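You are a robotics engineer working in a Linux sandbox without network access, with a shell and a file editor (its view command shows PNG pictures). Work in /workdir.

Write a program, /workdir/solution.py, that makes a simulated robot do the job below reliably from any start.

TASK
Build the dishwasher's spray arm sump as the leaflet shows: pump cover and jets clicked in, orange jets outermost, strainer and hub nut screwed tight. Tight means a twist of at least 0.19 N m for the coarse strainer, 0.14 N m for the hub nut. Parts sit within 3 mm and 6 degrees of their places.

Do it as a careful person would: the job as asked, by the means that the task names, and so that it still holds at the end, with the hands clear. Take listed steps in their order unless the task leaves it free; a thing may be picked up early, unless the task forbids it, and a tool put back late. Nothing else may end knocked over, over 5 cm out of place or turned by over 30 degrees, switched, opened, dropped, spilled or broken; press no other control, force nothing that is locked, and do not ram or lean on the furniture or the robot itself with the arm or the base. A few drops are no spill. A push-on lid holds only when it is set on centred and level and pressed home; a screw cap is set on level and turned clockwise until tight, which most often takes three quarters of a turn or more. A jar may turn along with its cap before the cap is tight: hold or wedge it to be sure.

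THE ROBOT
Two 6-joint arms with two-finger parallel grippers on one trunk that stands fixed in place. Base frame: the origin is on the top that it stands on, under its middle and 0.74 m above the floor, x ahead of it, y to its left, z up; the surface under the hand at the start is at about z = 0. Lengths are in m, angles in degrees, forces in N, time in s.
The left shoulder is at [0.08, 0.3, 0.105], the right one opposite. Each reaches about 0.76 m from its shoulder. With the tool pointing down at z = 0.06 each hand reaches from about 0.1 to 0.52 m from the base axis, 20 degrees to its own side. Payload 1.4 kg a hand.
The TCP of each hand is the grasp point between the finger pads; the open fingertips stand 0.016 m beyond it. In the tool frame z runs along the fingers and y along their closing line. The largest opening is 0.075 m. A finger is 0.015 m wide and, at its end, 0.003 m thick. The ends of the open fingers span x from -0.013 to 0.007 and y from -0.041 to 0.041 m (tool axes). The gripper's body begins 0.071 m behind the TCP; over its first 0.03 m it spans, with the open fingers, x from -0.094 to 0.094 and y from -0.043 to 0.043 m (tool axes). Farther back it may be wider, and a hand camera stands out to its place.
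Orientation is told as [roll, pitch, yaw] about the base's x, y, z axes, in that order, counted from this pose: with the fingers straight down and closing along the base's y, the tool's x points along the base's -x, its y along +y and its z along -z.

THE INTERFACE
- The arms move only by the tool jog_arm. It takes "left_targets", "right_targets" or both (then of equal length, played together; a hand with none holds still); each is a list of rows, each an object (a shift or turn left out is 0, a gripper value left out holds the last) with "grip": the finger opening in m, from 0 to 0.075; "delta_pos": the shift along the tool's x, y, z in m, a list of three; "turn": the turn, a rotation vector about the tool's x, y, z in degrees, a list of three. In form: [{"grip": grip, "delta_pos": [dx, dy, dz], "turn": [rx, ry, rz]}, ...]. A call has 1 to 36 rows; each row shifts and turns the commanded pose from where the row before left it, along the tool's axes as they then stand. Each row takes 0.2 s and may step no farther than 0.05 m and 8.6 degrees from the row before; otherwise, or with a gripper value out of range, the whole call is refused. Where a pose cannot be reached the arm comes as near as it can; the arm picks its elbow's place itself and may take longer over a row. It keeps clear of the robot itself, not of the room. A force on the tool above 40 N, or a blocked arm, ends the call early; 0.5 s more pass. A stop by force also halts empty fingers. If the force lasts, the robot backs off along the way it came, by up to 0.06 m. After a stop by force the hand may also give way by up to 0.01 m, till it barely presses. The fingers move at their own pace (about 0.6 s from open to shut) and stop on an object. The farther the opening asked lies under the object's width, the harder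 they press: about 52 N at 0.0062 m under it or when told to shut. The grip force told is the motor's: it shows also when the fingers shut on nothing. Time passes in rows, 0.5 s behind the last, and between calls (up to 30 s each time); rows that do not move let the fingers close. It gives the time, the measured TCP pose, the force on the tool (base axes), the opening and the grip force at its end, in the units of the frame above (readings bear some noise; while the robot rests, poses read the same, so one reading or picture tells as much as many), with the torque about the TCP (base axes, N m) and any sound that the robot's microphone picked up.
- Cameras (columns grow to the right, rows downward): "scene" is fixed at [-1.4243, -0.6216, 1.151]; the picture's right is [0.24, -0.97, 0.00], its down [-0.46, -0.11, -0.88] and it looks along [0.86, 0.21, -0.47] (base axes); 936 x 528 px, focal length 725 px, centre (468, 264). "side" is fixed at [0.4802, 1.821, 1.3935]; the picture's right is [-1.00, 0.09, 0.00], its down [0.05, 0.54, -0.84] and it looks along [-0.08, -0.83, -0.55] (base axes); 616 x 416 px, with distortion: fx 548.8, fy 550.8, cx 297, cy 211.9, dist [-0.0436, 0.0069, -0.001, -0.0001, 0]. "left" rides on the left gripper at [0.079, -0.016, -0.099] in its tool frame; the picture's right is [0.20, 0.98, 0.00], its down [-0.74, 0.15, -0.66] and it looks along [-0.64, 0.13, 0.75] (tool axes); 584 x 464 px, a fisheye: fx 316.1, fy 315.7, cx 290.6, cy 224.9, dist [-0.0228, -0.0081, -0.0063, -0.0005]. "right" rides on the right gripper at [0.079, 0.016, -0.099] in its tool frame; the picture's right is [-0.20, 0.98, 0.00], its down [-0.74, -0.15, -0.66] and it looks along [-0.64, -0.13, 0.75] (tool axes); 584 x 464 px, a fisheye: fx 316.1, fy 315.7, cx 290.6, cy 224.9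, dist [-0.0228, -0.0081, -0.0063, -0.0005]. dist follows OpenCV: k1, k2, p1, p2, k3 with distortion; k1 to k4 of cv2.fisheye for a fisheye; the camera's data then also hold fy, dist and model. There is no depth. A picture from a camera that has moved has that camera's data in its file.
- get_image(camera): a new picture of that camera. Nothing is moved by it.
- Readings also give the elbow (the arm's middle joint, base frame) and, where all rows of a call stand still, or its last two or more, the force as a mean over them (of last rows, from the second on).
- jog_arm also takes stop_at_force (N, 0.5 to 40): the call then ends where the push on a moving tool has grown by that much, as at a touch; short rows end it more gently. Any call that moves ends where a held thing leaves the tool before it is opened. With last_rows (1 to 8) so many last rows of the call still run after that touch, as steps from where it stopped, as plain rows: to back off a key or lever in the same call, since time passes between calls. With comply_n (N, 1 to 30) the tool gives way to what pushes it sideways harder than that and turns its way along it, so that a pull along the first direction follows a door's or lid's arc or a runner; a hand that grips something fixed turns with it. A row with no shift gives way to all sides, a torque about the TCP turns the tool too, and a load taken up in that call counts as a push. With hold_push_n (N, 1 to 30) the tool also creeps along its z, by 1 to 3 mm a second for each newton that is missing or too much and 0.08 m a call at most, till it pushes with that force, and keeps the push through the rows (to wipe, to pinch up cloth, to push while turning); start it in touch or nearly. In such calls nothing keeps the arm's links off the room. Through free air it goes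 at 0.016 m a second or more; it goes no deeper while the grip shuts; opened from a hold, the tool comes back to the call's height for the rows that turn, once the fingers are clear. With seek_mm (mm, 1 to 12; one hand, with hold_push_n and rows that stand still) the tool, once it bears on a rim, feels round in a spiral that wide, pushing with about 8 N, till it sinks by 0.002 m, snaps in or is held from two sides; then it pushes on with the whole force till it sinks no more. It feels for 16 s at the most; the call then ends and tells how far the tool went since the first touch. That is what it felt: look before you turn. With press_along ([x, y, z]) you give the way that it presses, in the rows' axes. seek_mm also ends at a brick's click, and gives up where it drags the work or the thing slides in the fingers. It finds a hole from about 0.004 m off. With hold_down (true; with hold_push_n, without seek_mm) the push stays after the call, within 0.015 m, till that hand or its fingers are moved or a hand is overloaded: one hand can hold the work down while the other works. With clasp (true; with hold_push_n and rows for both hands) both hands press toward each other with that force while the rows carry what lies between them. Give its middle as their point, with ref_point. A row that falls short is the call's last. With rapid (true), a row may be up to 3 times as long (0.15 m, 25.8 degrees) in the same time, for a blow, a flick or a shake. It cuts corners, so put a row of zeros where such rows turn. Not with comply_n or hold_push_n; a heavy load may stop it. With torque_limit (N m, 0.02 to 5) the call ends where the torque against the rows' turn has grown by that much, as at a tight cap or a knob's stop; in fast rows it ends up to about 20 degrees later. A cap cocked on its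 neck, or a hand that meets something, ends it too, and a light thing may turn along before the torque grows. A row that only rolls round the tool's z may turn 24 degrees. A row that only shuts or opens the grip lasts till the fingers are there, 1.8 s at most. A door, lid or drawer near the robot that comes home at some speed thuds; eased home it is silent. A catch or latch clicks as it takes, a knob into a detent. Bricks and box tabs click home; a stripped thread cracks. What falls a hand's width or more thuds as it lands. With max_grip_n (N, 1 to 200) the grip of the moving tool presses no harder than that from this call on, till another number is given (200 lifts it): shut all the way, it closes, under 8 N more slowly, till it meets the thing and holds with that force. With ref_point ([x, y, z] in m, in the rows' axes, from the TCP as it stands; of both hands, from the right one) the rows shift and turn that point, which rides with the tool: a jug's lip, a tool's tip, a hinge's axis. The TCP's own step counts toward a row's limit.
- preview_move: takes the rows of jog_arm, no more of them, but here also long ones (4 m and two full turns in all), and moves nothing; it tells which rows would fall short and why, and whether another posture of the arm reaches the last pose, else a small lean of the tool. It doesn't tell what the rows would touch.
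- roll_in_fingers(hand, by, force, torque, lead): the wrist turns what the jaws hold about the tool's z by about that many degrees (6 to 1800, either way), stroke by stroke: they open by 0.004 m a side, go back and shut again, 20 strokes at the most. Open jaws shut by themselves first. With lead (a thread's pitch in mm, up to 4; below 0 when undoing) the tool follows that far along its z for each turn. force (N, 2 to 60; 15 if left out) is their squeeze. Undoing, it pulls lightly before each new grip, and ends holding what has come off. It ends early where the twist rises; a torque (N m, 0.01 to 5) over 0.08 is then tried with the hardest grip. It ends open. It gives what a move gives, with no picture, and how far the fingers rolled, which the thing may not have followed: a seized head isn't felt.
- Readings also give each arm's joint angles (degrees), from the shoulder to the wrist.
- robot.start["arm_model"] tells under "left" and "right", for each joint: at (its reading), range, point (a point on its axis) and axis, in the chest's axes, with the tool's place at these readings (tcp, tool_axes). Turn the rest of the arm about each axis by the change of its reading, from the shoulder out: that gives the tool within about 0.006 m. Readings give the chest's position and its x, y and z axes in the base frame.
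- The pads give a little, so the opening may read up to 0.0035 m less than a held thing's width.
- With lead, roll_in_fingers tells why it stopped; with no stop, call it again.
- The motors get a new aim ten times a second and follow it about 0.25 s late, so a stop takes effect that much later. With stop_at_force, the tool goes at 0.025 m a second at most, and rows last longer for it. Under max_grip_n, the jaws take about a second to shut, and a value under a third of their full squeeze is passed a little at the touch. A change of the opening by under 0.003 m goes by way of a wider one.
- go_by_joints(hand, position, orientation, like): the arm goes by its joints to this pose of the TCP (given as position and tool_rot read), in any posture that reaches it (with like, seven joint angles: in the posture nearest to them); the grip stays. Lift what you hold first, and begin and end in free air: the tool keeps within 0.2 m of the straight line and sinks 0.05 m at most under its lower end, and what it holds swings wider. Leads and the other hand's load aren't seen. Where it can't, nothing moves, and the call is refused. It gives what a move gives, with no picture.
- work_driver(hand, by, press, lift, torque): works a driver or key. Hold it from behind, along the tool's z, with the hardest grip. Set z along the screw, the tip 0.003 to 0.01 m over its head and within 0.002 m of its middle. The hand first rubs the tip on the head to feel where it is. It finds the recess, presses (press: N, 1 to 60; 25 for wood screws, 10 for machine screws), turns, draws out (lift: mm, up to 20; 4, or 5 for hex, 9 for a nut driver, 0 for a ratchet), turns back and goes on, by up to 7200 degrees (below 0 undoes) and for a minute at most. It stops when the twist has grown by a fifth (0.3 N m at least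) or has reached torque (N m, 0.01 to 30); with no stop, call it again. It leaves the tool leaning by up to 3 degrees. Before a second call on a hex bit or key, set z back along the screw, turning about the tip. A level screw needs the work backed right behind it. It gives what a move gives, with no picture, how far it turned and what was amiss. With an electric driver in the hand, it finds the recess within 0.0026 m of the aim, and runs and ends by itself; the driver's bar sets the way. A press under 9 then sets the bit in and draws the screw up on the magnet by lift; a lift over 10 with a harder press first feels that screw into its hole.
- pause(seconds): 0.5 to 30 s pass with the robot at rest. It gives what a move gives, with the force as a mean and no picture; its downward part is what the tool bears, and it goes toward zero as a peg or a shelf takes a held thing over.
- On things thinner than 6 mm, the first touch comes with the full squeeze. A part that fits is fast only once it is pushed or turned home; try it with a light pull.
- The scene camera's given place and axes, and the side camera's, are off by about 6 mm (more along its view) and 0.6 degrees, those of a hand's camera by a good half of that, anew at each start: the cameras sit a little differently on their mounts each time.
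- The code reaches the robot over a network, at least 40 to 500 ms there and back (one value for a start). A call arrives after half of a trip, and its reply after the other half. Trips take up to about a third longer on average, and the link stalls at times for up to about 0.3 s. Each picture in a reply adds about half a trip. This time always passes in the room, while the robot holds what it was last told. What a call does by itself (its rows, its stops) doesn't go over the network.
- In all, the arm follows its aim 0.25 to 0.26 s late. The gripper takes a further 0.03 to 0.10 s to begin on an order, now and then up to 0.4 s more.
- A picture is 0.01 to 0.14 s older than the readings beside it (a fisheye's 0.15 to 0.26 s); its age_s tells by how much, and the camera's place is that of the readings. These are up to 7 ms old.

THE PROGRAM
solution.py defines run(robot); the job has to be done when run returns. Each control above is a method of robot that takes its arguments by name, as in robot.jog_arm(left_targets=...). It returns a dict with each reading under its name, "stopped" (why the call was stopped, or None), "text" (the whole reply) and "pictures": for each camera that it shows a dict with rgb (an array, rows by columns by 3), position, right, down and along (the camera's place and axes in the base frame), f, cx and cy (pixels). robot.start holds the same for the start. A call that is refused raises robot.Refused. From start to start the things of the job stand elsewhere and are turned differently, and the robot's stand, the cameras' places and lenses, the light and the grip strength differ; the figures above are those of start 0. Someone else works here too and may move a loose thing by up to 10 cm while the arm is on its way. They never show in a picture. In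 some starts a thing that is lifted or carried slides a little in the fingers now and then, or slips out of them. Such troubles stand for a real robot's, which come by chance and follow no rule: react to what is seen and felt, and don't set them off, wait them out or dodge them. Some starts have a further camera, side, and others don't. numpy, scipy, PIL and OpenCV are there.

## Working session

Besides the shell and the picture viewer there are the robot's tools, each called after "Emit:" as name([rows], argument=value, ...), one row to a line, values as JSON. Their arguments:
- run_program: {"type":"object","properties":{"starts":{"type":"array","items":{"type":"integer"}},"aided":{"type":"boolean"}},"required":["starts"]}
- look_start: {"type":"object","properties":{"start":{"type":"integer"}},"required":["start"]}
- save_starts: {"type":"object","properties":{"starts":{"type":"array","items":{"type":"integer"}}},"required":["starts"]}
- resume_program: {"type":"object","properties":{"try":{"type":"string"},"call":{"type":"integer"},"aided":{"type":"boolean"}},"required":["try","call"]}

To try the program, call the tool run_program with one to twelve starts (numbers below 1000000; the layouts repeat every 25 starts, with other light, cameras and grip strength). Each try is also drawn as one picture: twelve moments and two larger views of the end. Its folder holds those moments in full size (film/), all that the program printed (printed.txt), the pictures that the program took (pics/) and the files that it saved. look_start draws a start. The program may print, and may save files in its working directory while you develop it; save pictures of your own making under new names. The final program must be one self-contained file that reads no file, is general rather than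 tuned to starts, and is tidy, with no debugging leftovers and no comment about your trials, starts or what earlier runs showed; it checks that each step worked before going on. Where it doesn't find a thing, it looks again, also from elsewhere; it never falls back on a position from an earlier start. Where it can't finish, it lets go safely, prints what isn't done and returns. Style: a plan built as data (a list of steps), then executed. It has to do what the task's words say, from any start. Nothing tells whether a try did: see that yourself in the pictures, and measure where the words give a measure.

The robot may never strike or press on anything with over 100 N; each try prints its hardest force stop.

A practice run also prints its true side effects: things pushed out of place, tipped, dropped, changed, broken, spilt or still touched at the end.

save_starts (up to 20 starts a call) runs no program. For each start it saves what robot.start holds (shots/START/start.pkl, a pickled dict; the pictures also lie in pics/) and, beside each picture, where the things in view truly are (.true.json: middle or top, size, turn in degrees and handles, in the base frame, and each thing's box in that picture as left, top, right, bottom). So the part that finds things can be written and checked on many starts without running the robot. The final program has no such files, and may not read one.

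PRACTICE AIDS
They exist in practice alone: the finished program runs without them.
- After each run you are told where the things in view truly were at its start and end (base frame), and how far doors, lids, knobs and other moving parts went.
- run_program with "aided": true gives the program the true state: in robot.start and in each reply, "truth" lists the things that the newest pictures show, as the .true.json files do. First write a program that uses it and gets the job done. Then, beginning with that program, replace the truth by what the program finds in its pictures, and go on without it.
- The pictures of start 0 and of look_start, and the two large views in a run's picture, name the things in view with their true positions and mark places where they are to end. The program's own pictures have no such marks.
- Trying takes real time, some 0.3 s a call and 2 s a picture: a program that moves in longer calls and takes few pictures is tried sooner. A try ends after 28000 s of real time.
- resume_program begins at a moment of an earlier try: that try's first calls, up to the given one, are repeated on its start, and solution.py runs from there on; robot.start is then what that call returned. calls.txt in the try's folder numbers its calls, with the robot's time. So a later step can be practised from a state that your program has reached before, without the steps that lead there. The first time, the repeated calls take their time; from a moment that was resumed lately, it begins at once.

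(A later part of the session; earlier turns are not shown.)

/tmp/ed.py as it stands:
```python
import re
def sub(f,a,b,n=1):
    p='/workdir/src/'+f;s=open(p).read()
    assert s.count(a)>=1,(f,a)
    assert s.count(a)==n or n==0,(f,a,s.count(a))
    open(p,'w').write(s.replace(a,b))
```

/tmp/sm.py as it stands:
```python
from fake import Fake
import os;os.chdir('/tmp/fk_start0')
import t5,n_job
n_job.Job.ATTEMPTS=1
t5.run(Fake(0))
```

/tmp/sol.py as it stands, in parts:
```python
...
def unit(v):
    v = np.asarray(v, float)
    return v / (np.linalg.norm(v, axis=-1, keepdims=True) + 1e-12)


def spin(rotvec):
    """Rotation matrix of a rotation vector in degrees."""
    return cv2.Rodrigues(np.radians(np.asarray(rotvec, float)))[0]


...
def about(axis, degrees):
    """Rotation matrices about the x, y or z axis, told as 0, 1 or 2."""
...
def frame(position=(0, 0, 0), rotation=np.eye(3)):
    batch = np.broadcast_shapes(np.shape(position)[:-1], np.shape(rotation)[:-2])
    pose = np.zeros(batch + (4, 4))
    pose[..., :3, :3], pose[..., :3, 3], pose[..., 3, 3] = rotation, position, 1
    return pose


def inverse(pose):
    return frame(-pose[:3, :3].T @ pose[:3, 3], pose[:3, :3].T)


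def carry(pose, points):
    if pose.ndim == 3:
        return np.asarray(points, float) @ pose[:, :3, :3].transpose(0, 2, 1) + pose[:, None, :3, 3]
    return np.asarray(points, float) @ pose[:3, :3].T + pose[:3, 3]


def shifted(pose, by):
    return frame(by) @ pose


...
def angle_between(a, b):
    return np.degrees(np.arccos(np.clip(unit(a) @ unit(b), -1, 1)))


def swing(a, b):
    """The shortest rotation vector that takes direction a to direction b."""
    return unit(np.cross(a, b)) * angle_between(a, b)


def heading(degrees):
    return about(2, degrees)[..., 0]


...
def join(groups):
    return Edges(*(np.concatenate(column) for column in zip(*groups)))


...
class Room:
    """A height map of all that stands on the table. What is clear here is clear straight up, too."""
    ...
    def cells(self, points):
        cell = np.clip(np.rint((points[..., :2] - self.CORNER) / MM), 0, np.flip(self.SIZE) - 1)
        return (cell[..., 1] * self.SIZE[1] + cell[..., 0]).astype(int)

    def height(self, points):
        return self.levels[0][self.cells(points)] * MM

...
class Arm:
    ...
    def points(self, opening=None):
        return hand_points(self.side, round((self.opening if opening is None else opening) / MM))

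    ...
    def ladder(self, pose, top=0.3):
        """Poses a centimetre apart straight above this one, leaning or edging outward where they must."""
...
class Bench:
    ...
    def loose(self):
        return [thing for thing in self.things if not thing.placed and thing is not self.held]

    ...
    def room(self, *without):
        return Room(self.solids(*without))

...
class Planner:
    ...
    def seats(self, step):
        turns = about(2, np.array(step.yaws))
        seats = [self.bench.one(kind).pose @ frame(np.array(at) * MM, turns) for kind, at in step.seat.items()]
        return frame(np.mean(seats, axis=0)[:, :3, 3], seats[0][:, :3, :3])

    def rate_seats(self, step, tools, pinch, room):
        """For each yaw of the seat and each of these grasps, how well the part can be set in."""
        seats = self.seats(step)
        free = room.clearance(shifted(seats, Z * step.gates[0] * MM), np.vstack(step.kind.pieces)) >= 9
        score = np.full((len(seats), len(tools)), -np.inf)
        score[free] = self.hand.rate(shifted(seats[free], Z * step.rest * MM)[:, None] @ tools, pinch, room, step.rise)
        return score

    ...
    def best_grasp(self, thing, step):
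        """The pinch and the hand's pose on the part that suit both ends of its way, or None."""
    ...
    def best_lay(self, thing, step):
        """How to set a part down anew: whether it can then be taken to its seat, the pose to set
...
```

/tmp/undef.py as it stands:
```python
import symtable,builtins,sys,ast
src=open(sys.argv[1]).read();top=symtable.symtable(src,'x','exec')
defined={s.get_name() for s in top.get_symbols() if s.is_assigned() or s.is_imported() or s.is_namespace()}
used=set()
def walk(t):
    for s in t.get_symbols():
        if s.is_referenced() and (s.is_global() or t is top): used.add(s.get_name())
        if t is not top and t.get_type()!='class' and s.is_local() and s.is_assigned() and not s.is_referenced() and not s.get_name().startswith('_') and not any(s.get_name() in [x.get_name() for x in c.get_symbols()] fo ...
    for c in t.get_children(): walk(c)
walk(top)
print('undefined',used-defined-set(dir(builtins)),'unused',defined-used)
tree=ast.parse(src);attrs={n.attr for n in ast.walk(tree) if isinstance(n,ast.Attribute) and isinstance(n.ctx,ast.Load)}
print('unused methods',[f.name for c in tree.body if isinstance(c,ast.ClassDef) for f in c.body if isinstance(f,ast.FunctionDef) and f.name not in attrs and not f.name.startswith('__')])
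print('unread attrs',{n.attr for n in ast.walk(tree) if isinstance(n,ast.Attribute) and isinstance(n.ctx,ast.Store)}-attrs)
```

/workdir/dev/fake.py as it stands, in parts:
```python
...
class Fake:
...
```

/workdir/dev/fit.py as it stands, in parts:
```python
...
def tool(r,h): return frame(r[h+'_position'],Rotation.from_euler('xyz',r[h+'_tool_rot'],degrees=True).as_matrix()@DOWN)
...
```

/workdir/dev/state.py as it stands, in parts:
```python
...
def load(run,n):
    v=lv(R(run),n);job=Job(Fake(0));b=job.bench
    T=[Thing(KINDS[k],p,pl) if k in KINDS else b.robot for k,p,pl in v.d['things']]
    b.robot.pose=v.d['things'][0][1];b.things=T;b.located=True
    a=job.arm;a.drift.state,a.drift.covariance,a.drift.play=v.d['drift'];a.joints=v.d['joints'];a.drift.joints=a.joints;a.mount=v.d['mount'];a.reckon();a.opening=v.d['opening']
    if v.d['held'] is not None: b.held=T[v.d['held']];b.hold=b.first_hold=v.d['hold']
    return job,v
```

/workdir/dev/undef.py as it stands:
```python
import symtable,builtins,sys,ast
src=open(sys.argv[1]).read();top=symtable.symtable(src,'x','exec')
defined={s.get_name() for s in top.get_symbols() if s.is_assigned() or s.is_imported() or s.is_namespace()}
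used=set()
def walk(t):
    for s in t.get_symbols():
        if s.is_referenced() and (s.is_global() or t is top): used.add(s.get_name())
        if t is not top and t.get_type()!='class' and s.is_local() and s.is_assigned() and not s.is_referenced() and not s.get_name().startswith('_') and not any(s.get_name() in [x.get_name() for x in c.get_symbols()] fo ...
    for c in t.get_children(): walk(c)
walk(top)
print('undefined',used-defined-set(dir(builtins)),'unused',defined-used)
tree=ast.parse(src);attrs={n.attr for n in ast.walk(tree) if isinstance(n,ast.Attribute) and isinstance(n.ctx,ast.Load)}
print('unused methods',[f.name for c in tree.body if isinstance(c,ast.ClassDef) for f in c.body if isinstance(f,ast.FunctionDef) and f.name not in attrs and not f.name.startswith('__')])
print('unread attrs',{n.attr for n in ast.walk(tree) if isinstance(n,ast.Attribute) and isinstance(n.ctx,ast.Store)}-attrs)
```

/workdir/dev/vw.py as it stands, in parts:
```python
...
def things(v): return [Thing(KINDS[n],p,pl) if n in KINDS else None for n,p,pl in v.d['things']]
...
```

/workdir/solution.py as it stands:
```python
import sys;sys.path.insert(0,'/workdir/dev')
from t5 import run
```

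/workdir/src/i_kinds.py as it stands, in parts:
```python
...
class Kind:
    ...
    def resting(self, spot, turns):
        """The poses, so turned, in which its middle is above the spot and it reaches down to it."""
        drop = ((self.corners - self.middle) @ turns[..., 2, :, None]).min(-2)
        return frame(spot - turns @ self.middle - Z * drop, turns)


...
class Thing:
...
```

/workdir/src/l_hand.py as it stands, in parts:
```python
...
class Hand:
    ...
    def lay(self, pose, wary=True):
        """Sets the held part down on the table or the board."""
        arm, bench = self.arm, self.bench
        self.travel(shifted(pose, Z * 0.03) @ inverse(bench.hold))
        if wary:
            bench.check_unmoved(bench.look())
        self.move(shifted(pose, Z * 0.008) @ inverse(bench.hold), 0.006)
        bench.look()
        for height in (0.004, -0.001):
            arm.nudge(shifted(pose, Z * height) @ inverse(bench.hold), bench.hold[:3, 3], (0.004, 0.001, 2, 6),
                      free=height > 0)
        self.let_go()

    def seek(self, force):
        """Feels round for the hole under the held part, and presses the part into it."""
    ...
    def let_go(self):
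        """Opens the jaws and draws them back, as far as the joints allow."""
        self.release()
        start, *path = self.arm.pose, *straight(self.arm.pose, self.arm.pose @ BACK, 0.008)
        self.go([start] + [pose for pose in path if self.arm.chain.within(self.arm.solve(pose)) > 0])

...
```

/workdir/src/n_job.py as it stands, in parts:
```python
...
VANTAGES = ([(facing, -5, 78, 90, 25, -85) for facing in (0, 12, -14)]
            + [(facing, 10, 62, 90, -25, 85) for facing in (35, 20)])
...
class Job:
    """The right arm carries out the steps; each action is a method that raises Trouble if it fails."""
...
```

```bash
cd /workdir; cat > dev/mc.py <<'E'
"""planning on random layouts: mc.py first count"""
from fake import Fake
import sys,time,os,n_job,m_choosing,devlog
from n_job import *
os.chdir('/tmp');m_choosing.say=lambda *a:None
np.set_printoptions(precision=0,suppress=True,linewidth=200)
J=frame((.431,-.1597,0))
def on_board(p): q=(p-J[:3,3])*1000;return BOARD_LOW[0]<q[0]<BOARD_HIGH[0] and BOARD_LOW[1]<q[1]<BOARD_HIGH[1]
def settle(kind,xy,turn,base):
    """lowest rest over a few extra tilts"""
    best=None;pts=np.vstack(kind.pieces)-kind.middle
    lim=50 if kind is IMPELLER else 14 if kind is SPRAY_ARM else 24
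    for to in range(0,360,15):
        for tl in ([0] if to else [])+[]: pass
        for tl in range(0 if to==0 else 2,lim,2):
            R=spin(heading(to)*tl)@turn;P=pts@R.T+[*xy,0];z=(base.height(P)-P[:,2]).max()+tl*1e-5
            if best is None or z<best[0]: best=z,R
    z,R=best;return frame(np.array([*xy,z])-R@kind.middle,R)
def free(b,kind,pose,thing=None):
    solids=[t.solid for t in b.things if t is not thing and t.kind is not JIG]
    P=carry(pose,np.vstack(kind.pieces));r=Room(solids)
    lv=r.levels[3][r.cells(P)]
    return lv.max()==0 and b.room(thing).height(P).max()<0.019
def layout(job,rng):
    b=job.bench
    for t in b.things[1:]: t.pose=J
    add=lambda k,x,y,z,yaw=0:b.things.append(Thing(k,frame(np.array([x,y,z])*MM,about(2,yaw))))
    add(SCREEN,373,195,26);add(CUP,253,-610,0);add(BOTTLE,338,-615,0);add(FILTER,481,-360,18);add(VALVE,323,-500,20.5);add(WASHER,263,-498,26)
    for x in (265,323):
        for y,k in ((-355,BLUE_JET),(-403,ORANGE_JET),(-451,BLUE_JET)): add(k,x,y,22)
    base=Room([b.one(JIG).solid])
    for k in (SPRAY_ARM,STRAINER,COVER,IMPELLER,NUT):
        for _ in range(300):
            if k is SPRAY_ARM: xy=rng.uniform((.16,-.26),(.30,-.04));R=about(2,rng.normal(90,22))
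            else:
                xy=rng.uniform((.15,-.56),(.31,-.07)) if rng.random()<.55 else rng.uniform((.355,-.615),(.505,-.33))
                tl=0 if rng.random()<.7 else rng.choice([t for t in k.tilts if t>60])
                R=about(2,rng.uniform(0,360))@about(1,tl)@about(2,rng.uniform(0,360))
            if not free(b,k,k.resting(np.array([*xy,.02]),R)): continue
            pose=settle(k,xy,R,base)
            if free(b,k,pose): b.things.append(Thing(k,pose));break
    t=rng.choice([t for t in b.things if t.kind in (FILTER,SCREEN,CUP,BOTTLE,SPRAY_ARM)])
    for _ in range(50):
        pose=shifted(t.pose,heading(rng.uniform(0,360))*rng.uniform(.04,.1))
        if t.kind.pinches and t.kind is not SPRAY_ARM and on_board(pose[:3,3]) and free(b,t.kind,pose,t): t.pose=pose;break
def route(job,start,goal,pinch,thing,hold=None):
    a=job.arm;a.pose=start;pts=a.points(pinch.opening if hold is None else pinch.width)
    if hold is not None: pts=np.vstack([pts,carry(hold,np.vstack(thing.kind.pieces))])
    return a.route(goal,job.bench.room(*([thing] if hold is not None else [])),pts) is not None
for n in range(int(sys.argv[1]),int(sys.argv[1])+int(sys.argv[2])) if __name__=='__main__' else ():
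    job=Job(Fake(0));b=job.bench;a=job.arm;P=job.planner;layout(job,np.random.default_rng(n));home=a.chain.pose(np.array(VANTAGES[0],float));out=[]
    for step in PLAN[:9]:
        ts=[t for t in b.loose() if t.kind is step.kind]
        if not ts: b.things.append(Thing(step.kind,P.seats(step)[0],True));continue
        t=ts[0];job.hand.daring=0;desc='%s %s axis %s'%(t.kind.name,t.middle*1000,t.pose[:3,2]*100);laid=0
        for k in range(9):
            g=None if t.kind.stands and laid<2 and angle_between(t.pose[:3,2],Z)>60 else P.best_grasp(t,step)
            try: h,pose,(pinch,tool)=(1,None,g) if g else P.best_lay(t,step)
            except Trouble as e:
                if job.hand.daring==6 and k>=3: out.append('NONE '+desc+' laid %d'%laid);break
                continue
            lad=a.ladder(t.pose@tool@BACK)
            if not route(job,home,lad[min(6,len(lad)-1)],pinch,t): out.append('noroute-to '+desc)
            if g:
                sc=P.rate_seats(step,tool[None],pinch,b.room(t))[:,0];lad=a.ladder(shifted(P.seats(step)[sc.argmax()],Z*step.gates[1]*MM)@tool)
                goal=lad[min(len(lad)-1,round((step.gates[0]-step.gates[1])/10))]
            else: goal=shifted(pose,Z*.03)@tool
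            if not route(job,shifted(t.pose@tool,Z*.015),goal,pinch,t,inverse(tool)): out.append('noroute-with '+desc+str(bool(g)))
            if g:
                if job.hand.daring or laid>2: out.append('hard d%d laid %d '%(job.hand.daring,laid)+desc)
                break
            laid+=1;tilt=angle_between(pose[:3,2],Z);st=0 if tilt<60 and t.kind.stands else min(t.kind.tilts,key=lambda r:abs(r-90))
            t.pose=t.kind.resting(carry(pose,t.kind.middle)*[1,1,0]+Z*carry(pose,t.kind.corners)[:,2].min(),spin(unit(swing(Z,pose[:3,2]))*(st-tilt))@pose[:3,:3])
        else: out.append('LOOP '+desc)
        t.pose=P.seats(step)[0];t.placed=True
    print(n,' | '.join(out),flush=True)
E
(timeout 560 dev/py mc.py 0 200 > /tmp/mc0.txt 2>&1 &  timeout 560 dev/py mc.py 1000 200 > /tmp/mc1.txt 2>&1; wait); wc -l /tmp/mc0.txt /tmp/mc1.txt; cat /tmp/mc0.txt /tmp/mc1.txt | grep -v '^[0-9]* $' | cut -c1-250 | head -60
```

```text
 150 /tmp/mc0.txt
 153 /tmp/mc1.txt
 303 total
24 noroute-to pump cover [ 445. -527.   40.] axis [-11. -93. -35.]
29 NONE steel screen [457. 218.  38.] axis [  0.   0. 100.] laid 0
37 hard d4 laid 2 hub nut [ 203. -283.   11.] axis [   0.    0. -100.]
39 noroute-with pump cover [172. -81.  14.] axis [  -0.   -0. -100.]False
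48 NONE steel screen [452. 210.  38.] axis [  0.   0. 100.] laid 0
65 NONE steel screen [450. 190.  38.] axis [  0.   0. 100.] laid 0
75 hard d4 laid 2 pump cover [ 393. -589.   14.] axis [   0.    0. -100.]
104 NONE steel screen [437. 188.  38.] axis [  0.   0. 100.] laid 0
110 noroute-with pump cover [ 382. -530.   30.] axis [  0.  37. -93.]False
122 NONE steel screen [446. 235.  38.] axis [  0.   0. 100.] laid 0
123 hard d6 laid 2 impeller [ 152. -329.   12.] axis [-66. -62. -42.]
130 NONE steel screen [408. 231.  38.] axis [  0.   0. 100.] laid 0
131 NONE steel screen [445. 211.  38.] axis [  0.   0. 100.] laid 0
140 hard d6 laid 2 hub nut [ 398. -540.   18.] axis [ 97.  -8. -23.]
141 NONE steel screen [401. 235.  38.] axis [  0.   0. 100.] laid 0
148 NONE steel screen [441. 203.  38.] axis [  0.   0. 100.] laid 0
1008 NONE steel screen [461. 207.  38.] axis [  0.   0. 100.] laid 0
1015 NONE steel screen [454. 185.  38.] axis [  0.   0. 100.] laid 0
1040 NONE steel screen [404. 224.  38.] axis [  0.   0. 100.] laid 0
1057 NONE steel screen [460. 212.  38.] axis [  0.   0. 100.] laid 0
1131 NONE steel screen [447. 234.  38.] axis [  0.   0. 100.] laid 0
1150 NONE steel screen [438. 222.  38.] axis [  0.   0. 100.] laid 0
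```

```bash
cd /workdir; cat > dev/moves.py <<'E'
"""jumps of true places between views, for things not near the hand"""
import pickle,glob,sys,numpy as np,os
for r in sorted(sum((glob.glob('/workdir/runs/%s_*'%p) for p in sys.argv[1:]),[])):
    last={};heldat={}
    for f in sorted(glob.glob(r+'/v/*.pkl')):
        d=pickle.load(open(f,'rb'));n=int(f[-8:-4])
        if d['held'] is not None: heldat[d['things'][d['held']][0].split()[-1]]=n
        for t in d['truth'] if isinstance(d['truth'],list) else []:
            k=t['name'].split()[-1]
            if k=='jet': continue
            c=np.array(t['centre'])*1000
            if k in last and np.linalg.norm(c-last[k][0])>12 and heldat.get(k,-1)<last[k][3]:
                print(os.path.basename(r),last[k][3],n,k,last[k][0].astype(int),last[k][1:3],'->',c.astype(int),(t['yaw'],t['tilt']),'d%.0f'%np.linalg.norm(c-last[k][0]))
            last[k]=c,t['yaw'],t['tilt'],n
E
timeout 550 python3 dev/moves.py 015 016 017 018 019 021 022 | cut -c1-150
```

```text
Traceback (most recent call last):
  File "/workdir/dev/moves.py", line 14, in <module>
    last[k]=c,t['yaw'],t['tilt'],n
              ~^^^^^^^
KeyError: 'yaw'
```

```bash
cd /workdir; sed -i "s/if k=='jet': continue/if k=='jet' or 'yaw' not in t: continue/" dev/moves.py; timeout 550 python3 dev/moves.py 015 016 017 018 019 021 022 | cut -c1-150
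```

```text
016_start117 89 91 cover [ 170 -213   14] (-11.0, 0) -> [ 165 -269   14] (-10.0, 0) d56
016_start122 558 560 impeller [ 435 -229   40] (174.0, 1) -> [ 442 -225   52] (-179.0, 7) d14
016_start122 558 560 valve [ 391 -164   46] (120.0, 1) -> [ 390 -167   60] (127.0, 7) d14
016_start122 558 560 screen [ 429 -161   83] (-90.0, 1) -> [ 424 -163   99] (-83.0, 7) d17
016_start122 558 560 filter [420 -86  59] (-60.0, 1) -> [408 -88  82] (-53.0, 7) d26
016_start122 558 560 washer [ 461 -160  117] (-30.0, 1) -> [ 454 -162  136] (-23.0, 7) d20
016_start122 558 560 arm [ 462 -160  127] (112.0, 1) -> [ 454 -163  146] (120.0, 7) d21
016_start122 558 560 cover [ 436 -229   45] (33.0, 1) -> [ 443 -226   56] (40.0, 7) d13
016_start122 558 560 strainer [421 -87  81] (-34.0, 1) -> [407 -90 103] (-27.0, 7) d26
016_start122 558 560 sump [ 430 -161   85] (-90.0, 1) -> [ 426 -163  102] (-83.0, 7) d18
016_start122 560 569 screen [ 424 -163   99] (-83.0, 7) -> [ 437 -158   96] (-87.0, 4) d14
016_start122 560 569 filter [408 -88  82] (-53.0, 7) -> [425 -83  76] (-57.0, 4) d19
016_start122 560 569 washer [ 454 -162  136] (-23.0, 7) -> [ 469 -158  130] (-27.0, 4) d17
016_start122 560 569 arm [ 454 -163  146] (120.0, 7) -> [ 469 -159  140] (115.0, 4) d17
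016_start122 560 569 strainer [407 -90 103] (-27.0, 7) -> [425 -84  98] (-31.0, 4) d20
016_start122 560 569 sump [ 426 -163  102] (-83.0, 7) -> [ 439 -158   98] (-87.0, 4) d14
016_start122 600 606 impeller [ 433 -224   50] (176.0, 0) -> [ 439 -224   61] (174.0, 3) d13
016_start122 600 606 valve [ 386 -161   57] (122.0, 0) -> [ 394 -159   66] (120.0, 3) d12
016_start122 600 606 screen [ 424 -156   93] (-88.0, 0) -> [ 430 -156  104] (-90.0, 3) d13
016_start122 600 606 filter [412 -82  70] (-57.0, 0) -> [422 -82  80] (-60.0, 3) d14
016_start122 600 606 washer [ 457 -154  127] (-27.0, 0) -> [ 461 -156  139] (-30.0, 3) d13
016_start122 600 606 arm [ 458 -154  137] (115.0, 0) -> [ 462 -157  149] (113.0, 3) d13
016_start122 600 606 strainer [413 -82  91] (-31.0, 0) -> [422 -82 102] (-34.0, 3) d14
016_start122 600 606 sump [ 426 -156   95] (-88.0, 0) -> [ 432 -156  106] (-90.0, 3) d13
016_start122 615 626 impeller [ 435 -224   54] (171.0, 2) -> [ 440 -213   46] (165.0, 5) d14
016_start122 615 626 valve [ 394 -157   58] (117.0, 2) -> [ 406 -143   53] (111.0, 5) d19
016_start122 615 626 screen [ 431 -155   96] (-93.0, 2) -> [ 442 -147   92] (-99.0, 5) d14
016_start122 615 626 filter [426 -81  71] (-63.0, 2) -> [446 -71  71] (-69.0, 5) d22
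016_start122 615 626 cover [ 436 -223   58] (31.0, 2) -> [ 441 -214   51] (24.0, 5) d12
016_start122 615 626 strainer [426 -81  93] (-36.0, 2) -> [446 -73  93] (-43.0, 5) d22
016_start122 615 626 sump [ 432 -155   98] (-93.0, 2) -> [ 444 -147   94] (-99.0, 5) d15
017_start103 50 52 impeller [ 179 -459   12] (-124.0, 0) -> [ 186 -391   12] (-132.0, 0) d68
017_start118 91 93 strainer [ 478 -460   49] (-90.0, 0) -> [ 467 -432   49] (-99.0, 0) d30
017_start126 344 346 arm [ 273 -170   26] (-90.0, 0) -> [259 -73  26] (-90.0, 0) d98
017_start147 54 56 impeller [ 195 -506   12] (164.0, 0) -> [ 156 -444   12] (172.0, 0) d73
017_start147 56 58 impeller [ 156 -444   12] (172.0, 0) -> [ 145 -426   12] (175.0, 0) d21
018_start151 47 49 impeller [ 432 -427   30] (22.0, 0) -> [ 486 -430   30] (27.0, 0) d54
018_start158 254 256 cover [ 403 -380   32] (-98.0, 0) -> [ 402 -437   32] (-94.0, 0) d57
018_start159 355 357 arm [ 197 -142   21] (109.0, 12) -> [ 144 -134    8] (97.0, 0) d55
018_start160 279 281 filter [ 481 -360   49] (-90.0, 0) -> [ 422 -332   49] (-91.0, 0) d65
018_start168 92 95 filter [ 481 -360   49] (-90.0, 0) -> [ 462 -327   49] (152.0, 0) d38
018_start168 92 95 strainer [ 478 -460   49] (-90.0, 0) -> [ 429 -385   49] (-81.0, 0) d90
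018_start170 318 320 filter [420 -87  57] (-73.0, 0) -> [419 -89  80] (-73.0, 3) d23
018_start170 374 376 filter [418 -91  82] (-80.0, 6) -> [423 -92  99] (-80.0, 4) d18
018_start170 376 380 filter [423 -92  99] (-80.0, 4) -> [419 -90  82] (-83.0, 5) d18
018_start170 380 387 filter [419 -90  82] (-83.0, 5) -> [420 -85  57] (-85.0, 0) d26
018_start172 188 193 strainer [ 454 -466   49] (-115.0, 0) -> [ 476 -480   49] (-123.0, 0) d26
021_start129 157 159 filter [ 481 -360   49] (-90.0, 0) -> [ 428 -349   49] (-90.0, 0) d54
021_start138 119 121 impeller [ 435 -229   38] (-90.0, 0) -> [ 442 -238   63] (-97.0, 28) d27
021_start138 119 121 valve [ 390 -163   45] (145.0, 0) -> [ 404 -178  100] (142.0, 28) d59
021_start138 119 121 cover [ 435 -228   43] (-86.0, 0) -> [ 443 -239   67] (-92.0, 28) d28
021_start138 92 121 sump [ 431 -160   83] (-90.0, 0) -> [ 443 -198  134] (-97.0, 28) d65
021_start138 121 123 impeller [ 442 -238   63] (-97.0, 28) -> [ 306 -239   76] (-121.0, 58) d137
021_start138 121 123 valve [ 404 -178  100] (142.0, 28) -> [ 282 -190  135] (128.0, 58) d127
021_start138 121 123 cover [ 443 -239   67] (-92.0, 28) -> [ 304 -242   79] (-114.0, 58) d140
021_start138 121 123 sump [ 443 -198  134] (-97.0, 28) -> [ 301 -237  158] (-121.0, 58) d149
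021_start138 123 125 impeller [ 306 -239   76] (-121.0, 58) -> [ 194 -238   38] (-167.0, 5) d118
021_start138 123 125 valve [ 282 -190  135] (128.0, 58) -> [ 246 -179   49] (67.0, 5) d94
021_start138 123 125 cover [ 304 -242   79] (-114.0, 58) -> [ 195 -239   43] (-162.0, 5) d115
021_start138 123 125 sump [ 301 -237  158] (-121.0, 58) -> [ 256 -218   88] (-166.0, 5) d85
021_start143 68 70 filter [ 481 -360   49] (-90.0, 0) -> [ 390 -391   49] (-86.0, 0) d96
021_start143 80 82 strainer [ 478 -460   49] (-90.0, 0) -> [ 436 -327   49] (69.0, 0) d139
021_start176 276 278 strainer [312  63  49] (125.0, 0) -> [365  73  49] (125.0, 0) d54
021_start197 50 52 impeller [ 195 -506   12] (164.0, 0) -> [ 127 -552   12] (171.0, 0) d82
022_start165 73 75 impeller [ 136 -119   12] (-5.0, 0) -> [ 174 -163   12] (-2.0, 0) d58
022_start183 103 105 filter [ 481 -360   49] (-90.0, 0) -> [ 452 -439   49] (-88.0, 0) d84
022_start184 315 317 arm [ 197 -142   21] (109.0, 12) -> [ 133 -134    8] (97.0, 0) d66
022_start185 71 73 filter [ 481 -360   49] (-90.0, 0) -> [ 430 -333   49] (-94.0, 0) d58
022_start192 367 369 nut [ 197 -495   16] (67.0, 90) -> [ 176 -411   16] (-145.0, 90) d87
022_start194 207 209 strainer [ 478 -460   49] (-90.0, 0) -> [ 473 -391   49] (-90.0, 0) d69
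```

```bash
cd /workdir; cat > /tmp/e3.py <<'E'
from ed import sub
sub('l_hand.py','''        """Sets the held part down on the table or the board."""
        arm, bench = self.arm, self.bench
''','''        """Sets the held part down on the table or the board. A way that fails is shunned afterwards."""
        arm, bench = self.arm, self.bench
        self.misses.append(pose @ inverse(bench.hold))
''')
sub('l_hand.py','''                      free=height > 0)
        self.let_go()
''','''                      free=height > 0)
        self.let_go()
        self.misses.pop()
''')
E
cd /tmp && python3 e3.py; cd /workdir; dev/py /tmp/sm.py | tail -2 | cut -c1-100; dev/build; python3 dev/undef.py solution.py | grep -v "unused local"; grep -n -i "say(\|devlog\|truth\|open(\|pickle\|# DEV" solution.py; grep -c "" solution.py; grep -h "has left the fingers" runs/01[5-9]_*/dev.txt runs/02*/dev.txt | sort | uniq -c; cp -r src old/src_023
```

```text
insert the check valve: the sump is nowhere to be seen
Not done: insert the check valve; insert the impeller; click the pump cover; insert the steel screen
2292 lines; longest 119
undefined set() unused {'run'}
unused methods ['click', 'screw', 'align']
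unread attrs set()
2292
      1 TROUBLE the blue jet has left the fingers
      1 TROUBLE the coarse strainer has left the fingers
      1 TROUBLE the orange jet has left the fingers
      1 TROUBLE the pump cover has left the fingers 
      1 TROUBLE the steel screen has left the fingers 
```

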